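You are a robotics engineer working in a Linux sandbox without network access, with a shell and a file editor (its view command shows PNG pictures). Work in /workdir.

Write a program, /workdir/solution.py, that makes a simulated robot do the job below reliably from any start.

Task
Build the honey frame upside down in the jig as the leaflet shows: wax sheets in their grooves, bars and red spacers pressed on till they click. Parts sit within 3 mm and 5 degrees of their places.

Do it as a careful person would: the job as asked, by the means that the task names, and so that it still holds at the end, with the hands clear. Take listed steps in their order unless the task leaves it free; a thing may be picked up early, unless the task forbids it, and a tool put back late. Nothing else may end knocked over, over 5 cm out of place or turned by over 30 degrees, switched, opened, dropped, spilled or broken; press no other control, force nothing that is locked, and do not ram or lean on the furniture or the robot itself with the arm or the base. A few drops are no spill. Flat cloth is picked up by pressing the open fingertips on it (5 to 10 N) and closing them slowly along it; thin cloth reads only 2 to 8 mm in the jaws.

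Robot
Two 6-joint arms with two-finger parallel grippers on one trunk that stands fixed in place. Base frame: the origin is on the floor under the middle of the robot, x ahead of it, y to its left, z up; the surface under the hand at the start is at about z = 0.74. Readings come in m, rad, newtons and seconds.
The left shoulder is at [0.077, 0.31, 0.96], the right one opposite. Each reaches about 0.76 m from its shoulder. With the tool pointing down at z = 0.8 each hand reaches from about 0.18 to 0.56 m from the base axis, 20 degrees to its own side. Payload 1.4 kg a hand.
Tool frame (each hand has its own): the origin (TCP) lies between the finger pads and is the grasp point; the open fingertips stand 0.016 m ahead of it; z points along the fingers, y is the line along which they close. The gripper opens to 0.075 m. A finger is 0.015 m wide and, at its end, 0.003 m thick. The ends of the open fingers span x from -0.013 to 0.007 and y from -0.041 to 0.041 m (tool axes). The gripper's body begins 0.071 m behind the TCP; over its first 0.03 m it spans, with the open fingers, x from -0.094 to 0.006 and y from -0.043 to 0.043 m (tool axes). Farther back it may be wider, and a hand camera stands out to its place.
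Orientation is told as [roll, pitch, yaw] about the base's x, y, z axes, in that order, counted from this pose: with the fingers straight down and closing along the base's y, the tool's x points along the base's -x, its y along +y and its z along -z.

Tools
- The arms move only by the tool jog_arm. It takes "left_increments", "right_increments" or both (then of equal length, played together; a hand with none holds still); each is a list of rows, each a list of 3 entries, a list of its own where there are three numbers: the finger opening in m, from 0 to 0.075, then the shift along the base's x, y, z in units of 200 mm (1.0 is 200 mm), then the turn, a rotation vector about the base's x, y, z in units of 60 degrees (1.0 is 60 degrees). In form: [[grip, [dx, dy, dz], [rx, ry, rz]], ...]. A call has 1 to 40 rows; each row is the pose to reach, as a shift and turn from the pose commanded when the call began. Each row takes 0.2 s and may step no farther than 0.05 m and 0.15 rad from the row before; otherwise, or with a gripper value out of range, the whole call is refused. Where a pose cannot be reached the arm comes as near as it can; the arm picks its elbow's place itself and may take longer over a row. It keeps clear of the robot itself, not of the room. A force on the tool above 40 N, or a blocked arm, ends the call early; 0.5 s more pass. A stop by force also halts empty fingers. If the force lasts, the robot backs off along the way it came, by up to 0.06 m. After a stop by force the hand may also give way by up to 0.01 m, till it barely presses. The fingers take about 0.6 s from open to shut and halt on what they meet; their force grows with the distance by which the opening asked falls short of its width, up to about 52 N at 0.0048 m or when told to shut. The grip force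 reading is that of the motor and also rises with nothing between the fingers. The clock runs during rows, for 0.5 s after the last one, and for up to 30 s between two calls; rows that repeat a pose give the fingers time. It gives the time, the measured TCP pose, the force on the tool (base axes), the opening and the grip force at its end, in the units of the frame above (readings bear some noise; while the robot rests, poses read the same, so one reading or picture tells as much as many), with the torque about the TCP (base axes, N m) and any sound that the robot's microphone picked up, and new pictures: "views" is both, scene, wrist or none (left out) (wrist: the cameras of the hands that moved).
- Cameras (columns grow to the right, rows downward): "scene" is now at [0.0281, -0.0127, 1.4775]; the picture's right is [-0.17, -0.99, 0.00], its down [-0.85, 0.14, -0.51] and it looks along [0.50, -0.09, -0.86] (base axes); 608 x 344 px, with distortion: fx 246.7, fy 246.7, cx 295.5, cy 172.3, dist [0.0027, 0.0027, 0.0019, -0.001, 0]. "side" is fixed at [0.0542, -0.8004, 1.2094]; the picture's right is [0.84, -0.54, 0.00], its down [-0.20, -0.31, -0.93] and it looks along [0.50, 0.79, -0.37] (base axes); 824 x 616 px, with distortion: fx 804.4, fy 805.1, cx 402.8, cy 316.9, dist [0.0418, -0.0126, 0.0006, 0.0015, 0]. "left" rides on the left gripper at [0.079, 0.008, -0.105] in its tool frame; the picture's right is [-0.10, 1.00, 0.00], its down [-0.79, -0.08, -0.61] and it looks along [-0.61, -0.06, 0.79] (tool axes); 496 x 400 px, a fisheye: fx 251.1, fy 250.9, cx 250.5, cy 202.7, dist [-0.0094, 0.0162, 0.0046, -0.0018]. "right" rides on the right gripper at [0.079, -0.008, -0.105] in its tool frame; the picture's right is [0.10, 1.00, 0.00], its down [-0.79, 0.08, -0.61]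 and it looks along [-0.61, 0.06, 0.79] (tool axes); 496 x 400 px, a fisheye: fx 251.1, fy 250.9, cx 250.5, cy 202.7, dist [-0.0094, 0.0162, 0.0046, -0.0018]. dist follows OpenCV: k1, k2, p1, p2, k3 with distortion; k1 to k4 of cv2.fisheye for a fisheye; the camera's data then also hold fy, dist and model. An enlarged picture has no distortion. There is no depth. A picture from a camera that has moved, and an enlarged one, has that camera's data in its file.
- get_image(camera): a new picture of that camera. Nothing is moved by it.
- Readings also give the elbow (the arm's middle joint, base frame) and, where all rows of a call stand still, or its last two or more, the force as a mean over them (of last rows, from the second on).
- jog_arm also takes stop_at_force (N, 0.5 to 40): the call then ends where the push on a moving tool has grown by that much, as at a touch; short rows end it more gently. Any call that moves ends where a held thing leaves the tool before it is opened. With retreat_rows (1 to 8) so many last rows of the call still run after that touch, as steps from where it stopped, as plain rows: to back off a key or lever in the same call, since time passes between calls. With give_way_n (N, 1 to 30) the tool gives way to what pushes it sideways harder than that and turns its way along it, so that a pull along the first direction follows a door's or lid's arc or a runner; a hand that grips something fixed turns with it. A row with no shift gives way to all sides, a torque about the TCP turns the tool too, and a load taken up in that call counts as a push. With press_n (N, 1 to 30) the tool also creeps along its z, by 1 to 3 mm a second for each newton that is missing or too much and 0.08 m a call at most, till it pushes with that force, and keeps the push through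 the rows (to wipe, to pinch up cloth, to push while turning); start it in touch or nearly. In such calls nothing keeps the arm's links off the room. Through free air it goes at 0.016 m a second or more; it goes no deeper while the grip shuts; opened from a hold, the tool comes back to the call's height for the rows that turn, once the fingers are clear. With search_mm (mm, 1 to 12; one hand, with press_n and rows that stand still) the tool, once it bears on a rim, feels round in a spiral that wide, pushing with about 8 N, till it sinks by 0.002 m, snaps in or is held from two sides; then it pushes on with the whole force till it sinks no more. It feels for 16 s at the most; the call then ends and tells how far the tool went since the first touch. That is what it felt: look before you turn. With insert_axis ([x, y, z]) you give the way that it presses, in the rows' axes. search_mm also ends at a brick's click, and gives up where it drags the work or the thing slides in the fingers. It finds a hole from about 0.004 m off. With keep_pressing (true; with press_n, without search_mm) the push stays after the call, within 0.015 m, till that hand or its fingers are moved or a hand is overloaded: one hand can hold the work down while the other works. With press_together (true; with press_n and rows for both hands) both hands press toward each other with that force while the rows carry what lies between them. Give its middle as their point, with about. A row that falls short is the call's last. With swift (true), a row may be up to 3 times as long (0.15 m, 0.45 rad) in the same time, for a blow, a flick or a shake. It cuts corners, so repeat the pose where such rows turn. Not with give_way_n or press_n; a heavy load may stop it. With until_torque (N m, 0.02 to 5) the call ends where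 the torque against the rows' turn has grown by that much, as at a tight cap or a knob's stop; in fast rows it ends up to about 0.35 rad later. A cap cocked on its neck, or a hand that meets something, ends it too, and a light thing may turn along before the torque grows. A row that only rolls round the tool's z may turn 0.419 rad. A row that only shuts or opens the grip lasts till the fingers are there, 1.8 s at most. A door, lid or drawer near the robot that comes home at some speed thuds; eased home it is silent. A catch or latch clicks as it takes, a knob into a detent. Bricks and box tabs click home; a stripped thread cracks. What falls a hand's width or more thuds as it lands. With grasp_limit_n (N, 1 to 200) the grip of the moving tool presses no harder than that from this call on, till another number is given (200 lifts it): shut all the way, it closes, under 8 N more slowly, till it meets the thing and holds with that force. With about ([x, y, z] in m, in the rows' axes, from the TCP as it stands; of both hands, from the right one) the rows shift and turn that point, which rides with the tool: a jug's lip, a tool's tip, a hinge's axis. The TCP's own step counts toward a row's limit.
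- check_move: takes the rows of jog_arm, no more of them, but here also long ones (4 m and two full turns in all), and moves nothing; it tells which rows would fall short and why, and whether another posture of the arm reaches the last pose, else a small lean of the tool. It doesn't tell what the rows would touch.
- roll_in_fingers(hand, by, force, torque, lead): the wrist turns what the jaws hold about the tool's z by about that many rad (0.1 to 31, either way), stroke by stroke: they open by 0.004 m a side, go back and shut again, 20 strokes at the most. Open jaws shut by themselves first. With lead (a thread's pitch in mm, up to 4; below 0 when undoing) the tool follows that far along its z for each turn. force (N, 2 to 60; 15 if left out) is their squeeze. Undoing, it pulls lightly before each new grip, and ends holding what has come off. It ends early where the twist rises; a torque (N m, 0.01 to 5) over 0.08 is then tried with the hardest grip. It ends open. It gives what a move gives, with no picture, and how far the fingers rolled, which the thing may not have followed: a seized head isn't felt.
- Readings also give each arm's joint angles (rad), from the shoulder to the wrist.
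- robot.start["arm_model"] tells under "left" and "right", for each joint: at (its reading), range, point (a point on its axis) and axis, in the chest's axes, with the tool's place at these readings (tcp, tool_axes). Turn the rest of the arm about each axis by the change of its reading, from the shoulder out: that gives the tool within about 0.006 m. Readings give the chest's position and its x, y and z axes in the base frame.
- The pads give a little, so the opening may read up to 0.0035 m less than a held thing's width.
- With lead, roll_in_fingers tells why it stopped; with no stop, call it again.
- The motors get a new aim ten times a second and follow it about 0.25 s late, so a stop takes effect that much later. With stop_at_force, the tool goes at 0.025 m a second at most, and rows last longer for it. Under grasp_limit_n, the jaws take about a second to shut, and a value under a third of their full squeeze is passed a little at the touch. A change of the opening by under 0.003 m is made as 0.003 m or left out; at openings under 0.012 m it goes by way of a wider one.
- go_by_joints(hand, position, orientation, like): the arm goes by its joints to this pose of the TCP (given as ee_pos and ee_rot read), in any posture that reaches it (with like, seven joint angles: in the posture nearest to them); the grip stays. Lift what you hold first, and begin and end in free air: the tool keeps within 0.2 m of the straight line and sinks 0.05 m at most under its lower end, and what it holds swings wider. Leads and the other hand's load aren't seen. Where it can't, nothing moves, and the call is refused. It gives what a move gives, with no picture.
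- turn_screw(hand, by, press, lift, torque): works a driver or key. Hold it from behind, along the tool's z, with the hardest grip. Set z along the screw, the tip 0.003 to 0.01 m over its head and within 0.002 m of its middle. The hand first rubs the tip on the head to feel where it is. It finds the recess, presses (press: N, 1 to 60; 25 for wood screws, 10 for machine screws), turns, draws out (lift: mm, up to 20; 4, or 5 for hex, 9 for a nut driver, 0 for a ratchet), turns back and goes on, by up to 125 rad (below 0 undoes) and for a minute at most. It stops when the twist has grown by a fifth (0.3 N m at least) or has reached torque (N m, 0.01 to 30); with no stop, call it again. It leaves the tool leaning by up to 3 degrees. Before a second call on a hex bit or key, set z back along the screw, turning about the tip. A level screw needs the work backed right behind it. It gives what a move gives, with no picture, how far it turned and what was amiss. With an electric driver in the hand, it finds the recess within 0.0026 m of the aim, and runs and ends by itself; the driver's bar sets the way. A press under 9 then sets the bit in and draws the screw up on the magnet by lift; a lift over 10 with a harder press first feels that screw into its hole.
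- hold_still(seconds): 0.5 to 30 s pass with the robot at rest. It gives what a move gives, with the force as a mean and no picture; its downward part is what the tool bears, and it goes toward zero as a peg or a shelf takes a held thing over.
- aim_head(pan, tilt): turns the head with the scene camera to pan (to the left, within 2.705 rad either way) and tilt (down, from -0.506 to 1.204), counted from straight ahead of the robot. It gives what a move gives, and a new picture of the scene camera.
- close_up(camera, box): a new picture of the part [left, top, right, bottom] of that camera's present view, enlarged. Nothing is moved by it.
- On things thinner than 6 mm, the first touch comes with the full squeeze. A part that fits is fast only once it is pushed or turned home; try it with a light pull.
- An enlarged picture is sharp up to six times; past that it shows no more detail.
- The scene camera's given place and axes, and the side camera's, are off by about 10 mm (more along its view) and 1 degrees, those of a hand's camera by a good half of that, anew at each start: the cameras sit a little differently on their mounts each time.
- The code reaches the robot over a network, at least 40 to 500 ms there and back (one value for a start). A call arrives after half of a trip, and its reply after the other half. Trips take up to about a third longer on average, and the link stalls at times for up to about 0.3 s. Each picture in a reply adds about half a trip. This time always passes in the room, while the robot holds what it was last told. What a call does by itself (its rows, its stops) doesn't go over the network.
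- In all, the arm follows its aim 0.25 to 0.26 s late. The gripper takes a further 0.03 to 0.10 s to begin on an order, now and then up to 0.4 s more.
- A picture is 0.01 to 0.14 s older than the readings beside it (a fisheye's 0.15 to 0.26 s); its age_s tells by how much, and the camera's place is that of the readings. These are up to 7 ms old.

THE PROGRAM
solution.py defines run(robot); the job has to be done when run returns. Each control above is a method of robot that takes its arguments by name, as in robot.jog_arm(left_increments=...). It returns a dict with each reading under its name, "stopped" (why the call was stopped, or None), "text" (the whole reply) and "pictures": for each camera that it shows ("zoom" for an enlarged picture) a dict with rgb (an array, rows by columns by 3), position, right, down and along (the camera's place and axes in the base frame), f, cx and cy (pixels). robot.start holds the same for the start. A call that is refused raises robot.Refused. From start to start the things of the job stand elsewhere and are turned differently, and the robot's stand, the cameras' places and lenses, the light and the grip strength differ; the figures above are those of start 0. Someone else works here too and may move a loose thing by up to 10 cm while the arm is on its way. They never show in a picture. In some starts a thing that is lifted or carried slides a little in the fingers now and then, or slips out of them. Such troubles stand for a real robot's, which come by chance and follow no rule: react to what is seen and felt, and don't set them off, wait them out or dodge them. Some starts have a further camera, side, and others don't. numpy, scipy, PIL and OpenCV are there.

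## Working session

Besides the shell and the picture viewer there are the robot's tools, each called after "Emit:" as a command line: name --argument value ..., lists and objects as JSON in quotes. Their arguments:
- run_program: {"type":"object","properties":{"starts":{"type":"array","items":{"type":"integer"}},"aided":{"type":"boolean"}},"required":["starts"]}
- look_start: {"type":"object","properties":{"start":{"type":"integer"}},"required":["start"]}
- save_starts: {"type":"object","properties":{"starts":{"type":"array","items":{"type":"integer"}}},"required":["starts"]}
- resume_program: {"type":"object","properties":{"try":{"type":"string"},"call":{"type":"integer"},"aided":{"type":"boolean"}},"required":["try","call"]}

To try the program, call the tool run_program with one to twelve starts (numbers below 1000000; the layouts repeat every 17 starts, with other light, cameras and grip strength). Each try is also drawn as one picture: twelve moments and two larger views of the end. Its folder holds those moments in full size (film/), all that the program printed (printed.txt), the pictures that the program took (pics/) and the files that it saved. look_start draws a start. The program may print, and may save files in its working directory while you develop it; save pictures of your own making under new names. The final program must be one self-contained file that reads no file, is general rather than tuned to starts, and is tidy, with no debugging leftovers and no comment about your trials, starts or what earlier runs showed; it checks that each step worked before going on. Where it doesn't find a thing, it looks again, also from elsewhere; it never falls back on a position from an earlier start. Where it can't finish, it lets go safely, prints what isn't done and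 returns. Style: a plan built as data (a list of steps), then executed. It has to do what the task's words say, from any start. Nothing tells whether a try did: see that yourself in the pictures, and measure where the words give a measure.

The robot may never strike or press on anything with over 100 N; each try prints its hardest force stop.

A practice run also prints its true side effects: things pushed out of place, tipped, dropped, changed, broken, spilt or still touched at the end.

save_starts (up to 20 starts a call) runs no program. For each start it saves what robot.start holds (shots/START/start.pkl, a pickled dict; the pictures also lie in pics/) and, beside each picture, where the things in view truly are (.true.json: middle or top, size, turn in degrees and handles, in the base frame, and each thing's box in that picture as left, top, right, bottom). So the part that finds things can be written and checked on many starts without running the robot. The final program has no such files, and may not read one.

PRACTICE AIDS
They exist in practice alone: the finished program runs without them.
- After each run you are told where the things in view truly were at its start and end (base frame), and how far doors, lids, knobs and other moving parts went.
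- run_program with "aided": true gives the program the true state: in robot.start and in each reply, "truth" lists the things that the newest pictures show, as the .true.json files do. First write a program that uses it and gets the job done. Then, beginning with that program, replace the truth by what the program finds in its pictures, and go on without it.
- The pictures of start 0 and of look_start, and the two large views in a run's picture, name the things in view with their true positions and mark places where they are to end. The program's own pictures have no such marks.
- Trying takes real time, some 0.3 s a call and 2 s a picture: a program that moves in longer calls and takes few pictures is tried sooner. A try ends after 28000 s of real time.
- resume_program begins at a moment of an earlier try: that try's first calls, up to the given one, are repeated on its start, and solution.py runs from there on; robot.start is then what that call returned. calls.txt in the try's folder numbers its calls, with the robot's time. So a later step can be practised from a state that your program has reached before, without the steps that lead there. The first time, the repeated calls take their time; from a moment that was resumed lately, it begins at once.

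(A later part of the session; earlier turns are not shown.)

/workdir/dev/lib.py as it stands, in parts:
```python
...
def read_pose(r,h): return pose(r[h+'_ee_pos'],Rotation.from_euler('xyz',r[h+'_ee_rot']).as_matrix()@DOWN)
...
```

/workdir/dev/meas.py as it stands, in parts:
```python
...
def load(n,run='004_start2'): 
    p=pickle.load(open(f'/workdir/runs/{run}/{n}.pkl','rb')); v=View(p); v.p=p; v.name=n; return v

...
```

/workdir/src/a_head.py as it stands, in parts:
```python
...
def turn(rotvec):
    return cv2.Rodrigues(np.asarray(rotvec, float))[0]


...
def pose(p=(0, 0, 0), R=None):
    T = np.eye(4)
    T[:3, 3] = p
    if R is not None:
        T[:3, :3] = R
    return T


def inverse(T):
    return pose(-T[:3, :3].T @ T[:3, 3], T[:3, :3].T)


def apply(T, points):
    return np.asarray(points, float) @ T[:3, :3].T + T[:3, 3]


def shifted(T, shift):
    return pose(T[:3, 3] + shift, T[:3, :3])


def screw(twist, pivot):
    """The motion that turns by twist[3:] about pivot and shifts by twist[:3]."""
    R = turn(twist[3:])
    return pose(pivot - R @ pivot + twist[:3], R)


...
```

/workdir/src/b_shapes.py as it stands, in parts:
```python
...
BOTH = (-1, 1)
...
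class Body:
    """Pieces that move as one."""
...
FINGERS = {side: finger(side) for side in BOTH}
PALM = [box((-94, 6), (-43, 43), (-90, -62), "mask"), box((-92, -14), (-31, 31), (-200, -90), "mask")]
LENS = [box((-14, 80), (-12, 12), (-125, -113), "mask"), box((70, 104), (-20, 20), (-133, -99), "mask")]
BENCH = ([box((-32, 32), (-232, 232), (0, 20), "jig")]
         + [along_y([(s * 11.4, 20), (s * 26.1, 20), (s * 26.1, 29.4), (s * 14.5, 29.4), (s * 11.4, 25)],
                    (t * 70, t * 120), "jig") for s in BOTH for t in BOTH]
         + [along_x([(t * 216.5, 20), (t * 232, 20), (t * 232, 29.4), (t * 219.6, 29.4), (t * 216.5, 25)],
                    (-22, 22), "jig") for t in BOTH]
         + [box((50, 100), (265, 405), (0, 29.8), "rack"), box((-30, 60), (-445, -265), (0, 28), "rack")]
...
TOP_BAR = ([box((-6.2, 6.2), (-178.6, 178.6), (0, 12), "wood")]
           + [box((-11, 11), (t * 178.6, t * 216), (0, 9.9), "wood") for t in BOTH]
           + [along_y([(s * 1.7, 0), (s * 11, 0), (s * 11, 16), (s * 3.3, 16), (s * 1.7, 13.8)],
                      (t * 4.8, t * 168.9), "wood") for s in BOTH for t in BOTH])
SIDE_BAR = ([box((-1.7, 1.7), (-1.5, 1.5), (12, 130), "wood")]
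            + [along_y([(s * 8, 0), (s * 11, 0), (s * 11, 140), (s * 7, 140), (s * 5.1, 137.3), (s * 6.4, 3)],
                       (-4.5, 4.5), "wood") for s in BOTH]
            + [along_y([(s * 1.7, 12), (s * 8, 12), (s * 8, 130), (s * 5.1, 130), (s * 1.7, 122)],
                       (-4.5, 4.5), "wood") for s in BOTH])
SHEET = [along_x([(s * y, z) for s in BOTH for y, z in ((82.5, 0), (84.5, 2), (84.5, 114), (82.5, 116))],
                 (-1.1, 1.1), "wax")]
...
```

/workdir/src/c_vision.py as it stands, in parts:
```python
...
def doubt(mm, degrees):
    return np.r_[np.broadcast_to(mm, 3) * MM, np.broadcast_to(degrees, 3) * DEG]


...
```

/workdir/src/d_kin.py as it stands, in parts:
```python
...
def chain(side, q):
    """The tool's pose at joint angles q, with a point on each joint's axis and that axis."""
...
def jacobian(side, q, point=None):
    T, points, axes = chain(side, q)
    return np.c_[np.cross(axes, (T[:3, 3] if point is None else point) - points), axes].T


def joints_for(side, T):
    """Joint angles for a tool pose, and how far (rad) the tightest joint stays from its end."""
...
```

```bash
cd /workdir; cat > /tmp/t.py <<'E'
exec(open('/workdir/dev/lib.py').read())
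from scipy.optimize import least_squares
R=[]
for s in (2,7):
    st,log=pickle.load(open(f'/workdir/runs/007_start{s}/log.pkl','rb'))
    for l in log:
        h=l['h']; side=1 if h=='left' else -1; q=joints_for(side,read_pose(l['r'],h))[0]
        R.append((jacobian(side,q),l['qc']-q,np.r_[l['r'][h+'_wrist_force'],l['r'][h+'_ft_torque']]))
for name,sl in(('force',slice(0,3)),('torque',slice(3,6))):
  for mode in ('full','pos'):
    A=np.vstack([-((np.linalg.inv(J.T) if mode=='full' else np.vstack([np.linalg.pinv(J[:3].T),np.linalg.pinv(J[3:].T)]))*dq)[sl] for J,dq,w in R]); b=np.concatenate([w[sl] for _,_,w in R])
    k=np.linalg.lstsq(A,b,rcond=None)[0]; print(name,mode,k,b.std(),(A@k-b).std())
out=pickle.load(open('/tmp/kin.pkl','rb'))
def levers(side,q):
    T,P,A=chain(side,q); masses=[(2,1.5,(P[1]+P[2])/2),(3,1.0,(P[2]+P[3])/2),(4,0.45,P[3]),(5,.4,P[4]),(6,0.75,apply(T,(-.04,0,-.09)))]
    return np.array([sum(A[j]@np.cross(p-P[j],-Z*9.81*m) for k,m,p in masses if k>j) for j in range(6)])
for key,D in out.items():
    side=1 if key[1]=='left' else -1
    for model in('off','sag','sag+back'):
        def pred(x,q,told,qc):
            t=levers(side,q); qq=q+x[:6]*DEG
            if model!='off': qq=qq+x[12:18]*DEG*t
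            if model=='sag+back': qq=qq+x[18:24]*DEG*np.tanh(t/0.1)
            return chain(side,qq)[0]@inverse(chain(side,q)[0])@told@screw(x[6:12]*doubt(1,1),np.zeros(3))
        def res(x):
            r=[x/np.r_[[3]*6,[5]*3,[.6]*3,[1]*6,[.5]*6]]
            for q,told,T,C,a,kind,qc in D:
                L=np.linalg.cholesky(np.linalg.inv(C*4+np.diag(doubt(.3,.05)**2))); r.append(L.T@gap(pred(x,q,told,qc),T))
            return np.concatenate(r)
        o=least_squares(res,np.zeros(24)); e=np.array([gap(pred(o.x,d[0],d[1],d[6]),d[2])/doubt(1,1) for d in D])
        print(key,model,'rms',e.std(0),'off',o.x[:6],'he',o.x[6:12], 'sag',o.x[12:18] if model!='off' else '',o.x[18:] if model=='sag+back' else '')
    print('   tau range',np.array([levers(side,d[0]) for d in D]).mean(0),np.array([levers(side,d[0]) for d in D]).std(0),'fit sd',np.mean([np.sqrt(np.diag(d[3]))/doubt(1,1) for d in D],0))
E
python3 /tmp/t.py
```

```text
force full [ 30.74  39.35  20.5    7.47 -12.36   2.46] 1.7234050093895192 0.8355380956205322
force pos [ 21.13  18.92 119.91   7.48  -2.2   72.81] 1.7234050093895192 1.0989096369855198
torque full [-2.14 -0.01  0.23  1.87  4.07  4.12] 0.03928519299798448 0.02650778890578068
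torque pos [-1.8   0.17 -1.14  7.7   4.33  7.96] 0.03928519299798448 0.025504725767033744
(2, 'left') off rms [0.81 1.24 1.11 0.2  0.16 0.11] off [-0.04 -0.19  0.42 -0.32  1.05  4.45] he [-1.88  6.15  9.44 -1.12  0.51  0.21] sag  
(2, 'left') sag rms [0.74 1.21 1.23 0.18 0.16 0.1 ] off [-0.04 -1.03 -1.16 -0.35  0.98  4.45] he [-1.61  6.02 10.72 -1.05  0.55  0.24] sag [-0.    0.06  0.35 -0.03  0.27  0.64] 
(2, 'left') sag+back rms [0.74 1.17 1.23 0.17 0.16 0.1 ] off [-0.05 -0.93 -1.12 -0.21  0.99  4.5 ] he [-1.52  5.92 10.62 -1.09  0.53  0.22] sag [-0.    0.06  0.33 -0.01 -0.04  0.23] [ 0.   -0.03 -0.03 -0.1   0.1   0.59]
   tau range [ 0.    7.09  5.47  0.4   0.15 -0.01] [0.   2.25 0.22 0.2  0.14 0.01] fit sd [0.45 0.48 0.5  0.06 0.1  0.04]
(2, 'right') off rms [1.3  1.96 1.56 0.23 0.11 0.19] off [-0.4  -0.09  0.58 -0.65  0.15 -5.6 ] he [ 3.63  3.14 -1.63 -0.16 -0.79 -0.59] sag  
(2, 'right') sag rms [1.44 1.83 1.03 0.22 0.21 0.19] off [-0.29 -1.45  0.95 -0.76  0.01 -5.69] he [ 3.71  3.43  0.49  0.04 -0.76 -0.52] sag [0.   0.11 0.01 0.28 0.6  1.09] 
(2, 'right') sag+back rms [1.37 1.94 1.01 0.24 0.21 0.18] off [-0.19 -1.16  0.54 -0.7  -0.1  -5.83] he [ 3.13  3.52  0.   -0.06 -0.67 -0.42] sag [ 0.    0.1   0.04  0.17 -0.61  0.52] [-0.   -0.03  0.02  0.12  0.25  1.29]
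   tau range [ 0.    6.91  5.54  0.5  -0.1   0.01] [0.   1.71 0.22 0.2  0.13 0.01] fit sd [0.45 0.65 0.55 0.07 0.09 0.06]
(7, 'left') off rms [1.19 1.83 1.89 0.17 0.19 0.08] off [ 0.72  1.29 -1.71  3.22 -0.35 -0.53] he [ 3.17 -2.06  4.04 -0.04 -0.19 -0.13] sag  
(7, 'left') sag rms [1.13 1.66 1.72 0.18 0.27 0.11] off [ 0.5   2.14 -3.8   3.6  -0.09 -0.43] he [ 4.24 -3.58  3.32 -0.23 -0.32 -0.35] sag [-0.   -0.06  0.24  0.3   0.06  0.77] 
(7, 'left') sag+back rms [1.14 1.68 1.73 0.18 0.27 0.1 ] off [ 0.48  2.17 -3.74  3.18 -0.07 -0.38] he [ 4.32 -3.62  3.14 -0.25 -0.33 -0.36] sag [-0.   -0.06  0.24  0.23  0.06  0.24] [-0.    0.06 -0.1   0.46 -0.02  0.62]
   tau range [ 0.    7.1   5.47  0.4   0.15 -0.01] [0.   2.24 0.22 0.19 0.14 0.01] fit sd [0.39 0.44 0.46 0.05 0.09 0.04]
(7, 'right') off rms [1.58 1.68 1.35 0.25 0.2  0.11] off [-0.02  0.78 -1.59  2.66 -1.47  3.26] he [ 1.12 -0.47  6.86  0.68 -0.15 -0.48] sag  
(7, 'right') sag rms [1.34 1.13 1.51 0.13 0.28 0.12] off [-0.01  1.68 -1.74  2.49 -1.67  3.36] he [ 0.72 -1.96  5.03  0.42 -0.12 -0.35] sag [-0.   -0.03 -0.13  1.18 -1.71 -0.17] 
(7, 'right') sag+back rms [1.35 1.1  1.49 0.13 0.27 0.13] off [ 0.05  1.61 -1.96  2.29 -1.7   3.31] he [ 0.52 -1.83  5.18  0.38 -0.1  -0.34] sag [-0.   -0.02 -0.08  1.08 -2.59 -0.01] [-0.    0.04 -0.05  0.27  0.21 -0.03]
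   tau range [ 0.    6.91  5.54  0.5  -0.1   0.01] [0.   1.71 0.22 0.2  0.13 0.01] fit sd [0.38 0.57 0.51 0.06 0.08 0.05]
```

```bash
cd /workdir
cat > /tmp/plan.py <<'E'
exec(open('/workdir/dev/lib.py').read())
def outline(body,step=0.006):
    pts=[np.linspace(a,b,int(np.linalg.norm(b-a)/step)+2) for a,b in body.ends]
    return np.vstack(pts)
def cloud(body):
    if not hasattr(body,'cl'): body.cl=outline(body)
    return apply(body.T,body.cl)
def dist(points,body):
    p=apply(inverse(body.T),points); best=9
    for pc in body.pieces:
        near=p[np.linalg.norm(p-pc.middle,axis=1)<pc.radius+0.03]
        if len(near): best=min(best,(near@pc.planes[:,:3].T+pc.planes[:,3]).max(1).min())
    return best
HB=[Body('f',FINGERS[k]) for k in BOTH]+[Body('p',PALM+LENS)]
def clear(side,q,T,w,obs):
    for b,k in zip(HB,(-1,1,0)): b.T=T@pose((0,k*w/2,0))
    hp=np.vstack([cloud(b) for b in HB]); op=np.vstack([cloud(b) for b in obs]); op=op[np.linalg.norm(op-T[:3,3],axis=1)<0.32]
    c=min([dist(hp,b) for b in obs]+[dist(op,b) for b in HB]+[cloud(HB[2])[:,2].min()-.74])
    P=chain(side,q)[1]
    for p in (P[3],P[4],(P[2]+P[3])/2): c=min(c,np.linalg.norm(op-p,axis=1).min()-0.045,p[2]-.785)
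    return c
def grasp(point,close,tilt):
    "tool y along close; tilt>0 lowers the camera"
    R=np.c_[np.cross(close,-Z),close,-Z]
    return pose(point,turn(-np.array(close)*tilt*DEG)@R)
def study(name,y0,src,dst,grasps,up_src,up_dst,obs_src,obs_dst,w,w2):
    res=[]
    for side in BOTH:
        for lab,G in grasps:
            Ts=[src@G,shifted(src@G,Z*up_src),dst@G,shifted(dst@G,Z*up_dst)]
            sol=[joints_for(side,T) for T in Ts]; room=min(s[1] for s in sol)
            if room<0.02: continue
            c=min(clear(side,sol[0][0],Ts[0],w,obs_src),clear(side,sol[2][0],Ts[2],w2,obs_dst))
            if c>0.002: res.append((round(min(room/0.25,c/0.008),2),side,lab,round(room,2),round(c*1e3,1)))
    res.sort(reverse=True); print(name,y0,len(res),[tuple(map(lambda v: float(v) if isinstance(v,np.floating) else v,r)) for r in res[:3]])
if __name__=='__main__':
  for y0 in (-.13,-.08,-.03,.02,.07):
    J=pose((.465,y0,.74)); at=lambda x,y,z:J@pose(vec(x,y,z)*MM)
    bench=Body('b',BENCH,J); top=Body('t',TOP_BAR,at(0,0,20)); rack=[Body('s',SIDE_BAR,at(75,y,6)) for y in(285,335,385)]; wax=[Body('w',SHEET,at(x,-355,6)) for x in(-15,45)]
    seats=[Body('s',SIDE_BAR,at(0,y,20)) for y in(-173.75,0,173.75)]
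    gs=[((n,t,h),grasp((0,0,h*MM),c,t)) for n,c in(('+x',X),('-x',-X),('+y',Y),('-y',-Y)) for t in range(-80,91,10) for h in(80,100,120,132)]
    for i in range(3):
        for k in range(3):
            if i==0 or k==0: study(f'side slot{k} seat{i}',y0,rack[k].T,seats[i].T,gs,.035,.03,[bench]+(rack[:k+1] if i==0 and k else rack[k:]),[bench,top]+wax+seats[:i+1],.04,.035)
    gs=[((n,t,y),grasp((0,y*MM,.104),c,t)) for n,c in(('+x',X),('-x',-X)) for t in range(-80,91,10) for y in(-60,-40,-20,0,20,40,60)]
    for y in(86.9,-86.9):
        d=Body('w',SHEET,at(0,y,32)); study(f'sheet {y}',y0,wax[0].T,d.T,gs,.03,.135,[bench]+wax,[bench,top,d]+seats,.025,.02)
E
python3 /tmp/plan.py | cut -c1-200
```

```text
side slot0 seat0 -0.13 7 [(0.95, -1, ('+y', 80, 132), 0.24, 12.8), (0.86, -1, ('+y', 70, 80), 0.23, 6.9), (0.84, -1, ('+y', 70, 100), 0.21, 11.4)]
side slot1 seat0 -0.13 0 []
side slot2 seat0 -0.13 0 []
side slot0 seat1 -0.13 37 [(1.6, 1, ('+y', 80, 132), 0.42, 12.8), (1.59, 1, ('+y', 70, 132), 0.6, 12.7), (1.59, 1, ('+y', 70, 120), 0.6, 12.7)]
side slot0 seat2 -0.13 65 [(1.6, 1, ('+y', 80, 132), 0.42, 12.8), (1.59, 1, ('+y', 70, 132), 0.79, 12.7), (1.59, 1, ('+y', 70, 120), 0.75, 12.7)]
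sheet 86.9 -0.13 1 [(0.16, -1, ('+x', -20, 20), 0.04, 2.1)]
sheet -86.9 -0.13 3 [(0.34, -1, ('+x', -20, 60), 0.08, 8.6), (0.27, -1, ('+x', -20, 40), 0.07, 3.5), (0.19, -1, ('+x', -20, 20), 0.05, 2.1)]
side slot0 seat0 -0.08 1 [(0.09, 1, ('+x', 70, 120), 0.02, 3.9)]
side slot1 seat0 -0.08 0 []
side slot2 seat0 -0.08 0 []
side slot0 seat1 -0.08 32 [(1.59, 1, ('+y', 70, 132), 0.65, 12.7), (1.59, 1, ('+y', 70, 120), 0.65, 12.7), (1.59, 1, ('+y', 60, 132), 0.74, 12.7)]
side slot0 seat2 -0.08 62 [(1.59, 1, ('+y', 70, 132), 0.7, 12.7), (1.59, 1, ('+y', 70, 120), 0.69, 12.7), (1.59, 1, ('+y', 60, 132), 0.85, 12.7)]
sheet 86.9 -0.08 0 []
sheet -86.9 -0.08 7 [(0.45, -1, ('+x', -20, 60), 0.11, 8.6), (0.42, -1, ('+x', -20, 40), 0.1, 3.5), (0.32, -1, ('-x', 30, 40), 0.08, 8.9)]
side slot0 seat0 -0.03 7 [(1.21, 1, ('+y', 80, 132), 0.3, 12.8), (1.13, 1, ('+y', 80, 120), 0.28, 12.7), (0.81, 1, ('+y', 80, 100), 0.2, 11.4)]
side slot1 seat0 -0.03 7 [(1.21, 1, ('+y', 80, 132), 0.3, 12.8), (1.09, 1, ('+y', 80, 120), 0.27, 12.7), (0.76, 1, ('+y', 80, 100), 0.19, 11.4)]
side slot2 seat0 -0.03 7 [(1.21, 1, ('+y', 80, 132), 0.3, 12.8), (1.15, 1, ('+y', 80, 120), 0.29, 12.7), (0.83, 1, ('+y', 80, 100), 0.21, 11.4)]
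side slot0 seat1 -0.03 33 [(1.59, 1, ('+y', 70, 132), 0.71, 12.7), (1.59, 1, ('+y', 70, 120), 0.66, 12.7), (1.59, 1, ('+y', 60, 132), 0.81, 12.7)]
side slot0 seat2 -0.03 63 [(1.59, 1, ('+y', 70, 132), 0.58, 12.7), (1.59, 1, ('+y', 70, 120), 0.56, 12.7), (1.59, 1, ('+y', 60, 132), 0.72, 12.7)]
sheet 86.9 -0.03 0 []
sheet -86.9 -0.03 10 [(0.46, -1, ('+x', -20, 60), 0.12, 8.6), (0.44, -1, ('+x', -20, 40), 0.12, 3.5), (0.39, -1, ('+x', -20, 0), 0.11, 3.1)]
side slot0 seat0 0.02 13 [(1.59, 1, ('+y', 70, 132), 0.47, 12.7), (1.59, 1, ('+y', 70, 120), 0.49, 12.7), (1.43, 1, ('+y', 70, 100), 0.52, 11.4)]
side slot1 seat0 0.02 13 [(1.59, 1, ('+y', 70, 132), 0.47, 12.7), (1.59, 1, ('+y', 70, 120), 0.49, 12.7), (1.43, 1, ('+y', 70, 100), 0.52, 11.4)]
side slot2 seat0 0.02 13 [(1.59, 1, ('+y', 70, 132), 0.47, 12.7), (1.59, 1, ('+y', 70, 120), 0.49, 12.7), (1.5, 1, ('+y', 80, 132), 0.38, 12.8)]
side slot0 seat1 0.02 35 [(1.59, 1, ('+y', 70, 132), 0.69, 12.7), (1.59, 1, ('+y', 70, 120), 0.65, 12.7), (1.59, 1, ('+y', 60, 132), 0.84, 12.7)]
side slot0 seat2 0.02 69 [(1.59, 1, ('+y', 70, 132), 0.48, 12.7), (1.59, 1, ('+y', 70, 120), 0.47, 12.7), (1.59, 1, ('+y', 60, 132), 0.63, 12.7)]
sheet 86.9 0.02 1 [(0.3, 1, ('+x', 80, 40), 0.13, 2.4)]
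sheet -86.9 0.02 12 [(0.77, -1, ('-x', 40, 20), 0.19, 6.8), (0.53, -1, ('-x', 40, 0), 0.13, 8.9), (0.39, -1, ('+x', -20, 0), 0.12, 3.1)]
side slot0 seat0 0.07 18 [(1.59, 1, ('+y', 70, 132), 0.62, 12.7), (1.59, 1, ('+y', 70, 120), 0.62, 12.7), (1.59, 1, ('+y', 60, 132), 0.59, 12.7)]
side slot1 seat0 0.07 18 [(1.59, 1, ('+y', 70, 132), 0.62, 12.7), (1.59, 1, ('+y', 70, 120), 0.62, 12.7), (1.59, 1, ('+y', 60, 132), 0.59, 12.7)]
side slot2 seat0 0.07 19 [(1.6, 1, ('+y', 80, 132), 0.43, 12.8), (1.59, 1, ('+y', 70, 132), 0.62, 12.7), (1.59, 1, ('+y', 70, 120), 0.62, 12.7)]
side slot0 seat1 0.07 37 [(1.59, 1, ('+y', 70, 132), 0.71, 12.7), (1.59, 1, ('+y', 70, 120), 0.67, 12.7), (1.59, 1, ('+y', 60, 132), 0.86, 12.7)]
side slot0 seat2 0.07 68 [(1.59, 1, ('+y', 70, 132), 0.42, 12.7), (1.59, 1, ('+y', 70, 120), 0.4, 12.7), (1.59, 1, ('+y', 60, 132), 0.57, 12.7)]
sheet 86.9 0.07 1 [(0.13, 1, ('+x', 60, 40), 0.03, 2.6)]
sheet -86.9 0.07 14 [(0.91, -1, ('-x', 50, 20), 0.23, 7.3), (0.82, -1, ('-x', 40, -20), 0.21, 8.9), (0.65, -1, ('-x', 40, -40), 0.16, 8.9)]
```

```bash
cd /workdir && ls -la . src dev runs tools && cat src/a_head.py src/b_shapes.py
```

```text
.:
total 44
drwxr-xr-x  9 agent agent 4096 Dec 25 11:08 .
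drwxr-xr-x 22 root  root  4096 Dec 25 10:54 ..
drwxr-xr-x  3 agent agent 4096 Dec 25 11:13 dev
drwxr-xr-x  2 agent agent 4096 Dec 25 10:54 pics
drwxr-xr-x  9 agent agent 4096 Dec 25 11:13 runs
drwxr-xr-x 19 agent agent 4096 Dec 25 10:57 shots
-rw-r--r--  1 agent agent 1975 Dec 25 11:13 solution.py
drwxr-xr-x  2 agent agent 4096 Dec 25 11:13 src
drwxr-xr-x  3 agent agent 4096 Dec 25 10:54 start0
drwxr-xr-x  2 agent agent 4096 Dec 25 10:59 tools

dev:
total 36
drwxr-xr-x 3 agent agent 4096 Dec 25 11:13 .
drwxr-xr-x 9 agent agent 4096 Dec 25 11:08 ..
drwxr-xr-x 2 agent agent 4096 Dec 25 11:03 __pycache__
-rw-r--r-- 1 agent agent 2741 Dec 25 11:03 ex.py
-rw-r--r-- 1 agent agent 1629 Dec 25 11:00 kin.py
-rw-r--r-- 1 agent agent 1780 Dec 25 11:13 lib.py
-rw-r--r-- 1 agent agent 5132 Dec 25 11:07 meas.py
-rw-r--r-- 1 agent agent 1430 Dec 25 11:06 shape0.py

runs:
total 36
drwxr-xr-x 9 agent agent 4096 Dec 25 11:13 .
drwxr-xr-x 9 agent agent 4096 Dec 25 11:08 ..
drwxr-xr-x 4 agent agent 4096 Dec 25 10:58 002_start2
drwxr-xr-x 4 agent agent 4096 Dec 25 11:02 003_start2
drwxr-xr-x 4 agent agent 4096 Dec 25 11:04 004_start2
drwxr-xr-x 4 agent agent 4096 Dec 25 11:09 005_start2
drwxr-xr-x 4 agent agent 4096 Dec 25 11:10 006_start2
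drwxr-xr-x 4 agent agent 4096 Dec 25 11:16 007_start2
drwxr-xr-x 4 agent agent 4096 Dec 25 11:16 007_start7

src:
total 40
drwxr-xr-x 2 agent agent  4096 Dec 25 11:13 .
drwxr-xr-x 9 agent agent  4096 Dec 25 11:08 ..
-rw-r--r-- 1 agent agent  1417 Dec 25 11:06 a_head.py
-rw-r--r-- 1 agent agent  4172 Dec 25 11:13 b_shapes.py
-rw-r--r-- 1 agent agent 13928 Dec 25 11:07 c_vision.py
-rw-r--r-- 1 agent agent  2159 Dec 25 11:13 d_kin.py

tools:
total 12
drwxr-xr-x 2 agent agent 4096 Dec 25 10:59 .
drwxr-xr-x 9 agent agent 4096 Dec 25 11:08 ..
-rw-r--r-- 1 agent agent  307 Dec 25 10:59 tile.py
"""Builds a divided honey frame upside down in its jig."""
import itertools
from dataclasses import dataclass, field

import cv2
import numpy as np
from scipy.spatial import ConvexHull
from scipy.spatial.transform import Rotation

MM = 1e-3
DEG = np.pi / 180
X, Y, Z = np.eye(3)
TABLE_Z = 0.74


# ---------------------------------------------------------------- poses

def vec(*values):
    return np.array(values, float)


def unit(v):
    return v / np.maximum(np.linalg.norm(v, axis=-1, keepdims=True), 1e-12)


def turn(rotvec):
    return cv2.Rodrigues(np.asarray(rotvec, float))[0]


def turn_of(R):
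    return Rotation.from_matrix(R).as_rotvec()


def pose(p=(0, 0, 0), R=None):
    T = np.eye(4)
    T[:3, 3] = p
    if R is not None:
        T[:3, :3] = R
    return T


def inverse(T):
    return pose(-T[:3, :3].T @ T[:3, 3], T[:3, :3].T)


def apply(T, points):
    return np.asarray(points, float) @ T[:3, :3].T + T[:3, 3]


def shifted(T, shift):
    return pose(T[:3, 3] + shift, T[:3, :3])


def screw(twist, pivot):
    """The motion that turns by twist[3:] about pivot and shifts by twist[:3]."""
    R = turn(twist[3:])
    return pose(pivot - R @ pivot + twist[:3], R)


def gap(A, B):
    """The shift and turn that lead from pose A to pose B."""
    return np.r_[B[:3, 3] - A[:3, 3], turn_of(B[:3, :3] @ A[:3, :3].T)]


def between(A, B, part):
    return screw(gap(A, B) * part, A[:3, 3]) @ A


# ---------------------------------------------------------------- shapes (mm)

COLOURS = {"table": (95, 128, 92), "jig": (185, 122, 80), "wood": (222, 200, 178), "rack": (160, 135, 108),
           "wax": (205, 165, 75), "red": (195, 80, 72), "finger": (80, 79, 76), "unknown": None, "mask": None}
BOTH = (-1, 1)


class Piece:
    """A convex solid."""

    def __init__(self, points, material, edges=None):
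        self.points, self.material = np.array(points, float) * MM, material
        self.middle = self.points.mean(0)
        self.radius = np.linalg.norm(self.points - self.middle, axis=1).max()
        hull = ConvexHull(self.points)
        self.planes = hull.equations[np.unique(hull.equations.round(6) + 0.0, axis=0, return_index=True)[1]]
        self.edges = edges or sorted({tuple(sorted(np.delete(corners, k)))
                                      for i, corners in enumerate(hull.simplices) for k, j in enumerate(hull.neighbors[i])
                                      if hull.equations[i, :3] @ hull.equations[j, :3] < 0.98})


class Body:
    """Pieces that move as one."""

    def __init__(self, name, pieces, T=None):
        self.name, self.pieces = name, pieces
        self.T = np.eye(4) if T is None else T
        self.ends = np.array([p.points[list(e)] for p in pieces for e in p.edges])


def box(xs, ys, zs, material):
    return Piece(list(itertools.product(xs, ys, zs)), material)


def along_y(profile, ys, material):
    return Piece([(x, y, z) for x, z in profile for y in ys], material)


def along_x(profile, xs, material):
    return Piece([(x, y, z) for y, z in profile for x in xs], material)


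def finger(side):
    """One finger in the tool's frame with the jaws shut."""
    sections = [[(front, side * inner, z), (back, side * inner, z), (front, side * outer, z), (back, side * outer, z)]
                for z, back, front, inner, outer in FINGER_SECTIONS]
    outline = [(0, 1), (0, 2), (1, 3), (2, 3), (0, 4), (1, 5), (2, 6), (3, 7)]
    return [Piece(a + b, "finger", outline) for a, b in zip(sections, sections[1:])]


FINGER_SECTIONS = [(16, -5.2, 6.5, 0, 3.0), (-10.6, -29, 6.2, 0.8, 7.8), (-55, -73, 7, 4.5, 25), (-62, -92, 7, 4.5, 25)]
FINGERS = {side: finger(side) for side in BOTH}
PALM = [box((-94, 6), (-43, 43), (-90, -62), "mask"), box((-92, -14), (-31, 31), (-200, -90), "mask")]
LENS = [box((-14, 80), (-12, 12), (-125, -113), "mask"), box((70, 104), (-20, 20), (-133, -99), "mask")]

BENCH = ([box((-32, 32), (-232, 232), (0, 20), "jig")]
         + [along_y([(s * 11.4, 20), (s * 26.1, 20), (s * 26.1, 29.4), (s * 14.5, 29.4), (s * 11.4, 25)],
                    (t * 70, t * 120), "jig") for s in BOTH for t in BOTH]
         + [along_x([(t * 216.5, 20), (t * 232, 20), (t * 232, 29.4), (t * 219.6, 29.4), (t * 216.5, 25)],
                    (-22, 22), "jig") for t in BOTH]
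         + [box((50, 100), (265, 405), (0, 29.8), "rack"), box((-30, 60), (-445, -265), (0, 28), "rack")]
         + [box((124, 156), (t * 90.5, t * 110), (0, 10), "rack") for t in BOTH])
TOP_BAR = ([box((-6.2, 6.2), (-178.6, 178.6), (0, 12), "wood")]
           + [box((-11, 11), (t * 178.6, t * 216), (0, 9.9), "wood") for t in BOTH]
           + [along_y([(s * 1.7, 0), (s * 11, 0), (s * 11, 16), (s * 3.3, 16), (s * 1.7, 13.8)],
                      (t * 4.8, t * 168.9), "wood") for s in BOTH for t in BOTH])
SIDE_BAR = ([box((-1.7, 1.7), (-1.5, 1.5), (12, 130), "wood")]
            + [along_y([(s * 8, 0), (s * 11, 0), (s * 11, 140), (s * 7, 140), (s * 5.1, 137.3), (s * 6.4, 3)],
                       (-4.5, 4.5), "wood") for s in BOTH]
            + [along_y([(s * 1.7, 12), (s * 8, 12), (s * 8, 130), (s * 5.1, 130), (s * 1.7, 122)],
                       (-4.5, 4.5), "wood") for s in BOTH])
SHEET = [along_x([(s * y, z) for s in BOTH for y, z in ((82.5, 0), (84.5, 2), (84.5, 114), (82.5, 116))],
                 (-1.1, 1.1), "wax")]
BOTTOM_BAR = [box((-4.85, 4.85), (-178, 178), (0, 9.8), "wood")]
SPACER = ([box((-18.5, 18.5), (-10, 10), (10, 14.8), "red")]
          + [along_y([(s * 13, 0), (s * 18.5, 0), (s * 18.5, 10), (s * 11.3, 10), (s * 11.3, 2.7)], (-10, 10), "red")
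             for s in BOTH])
```

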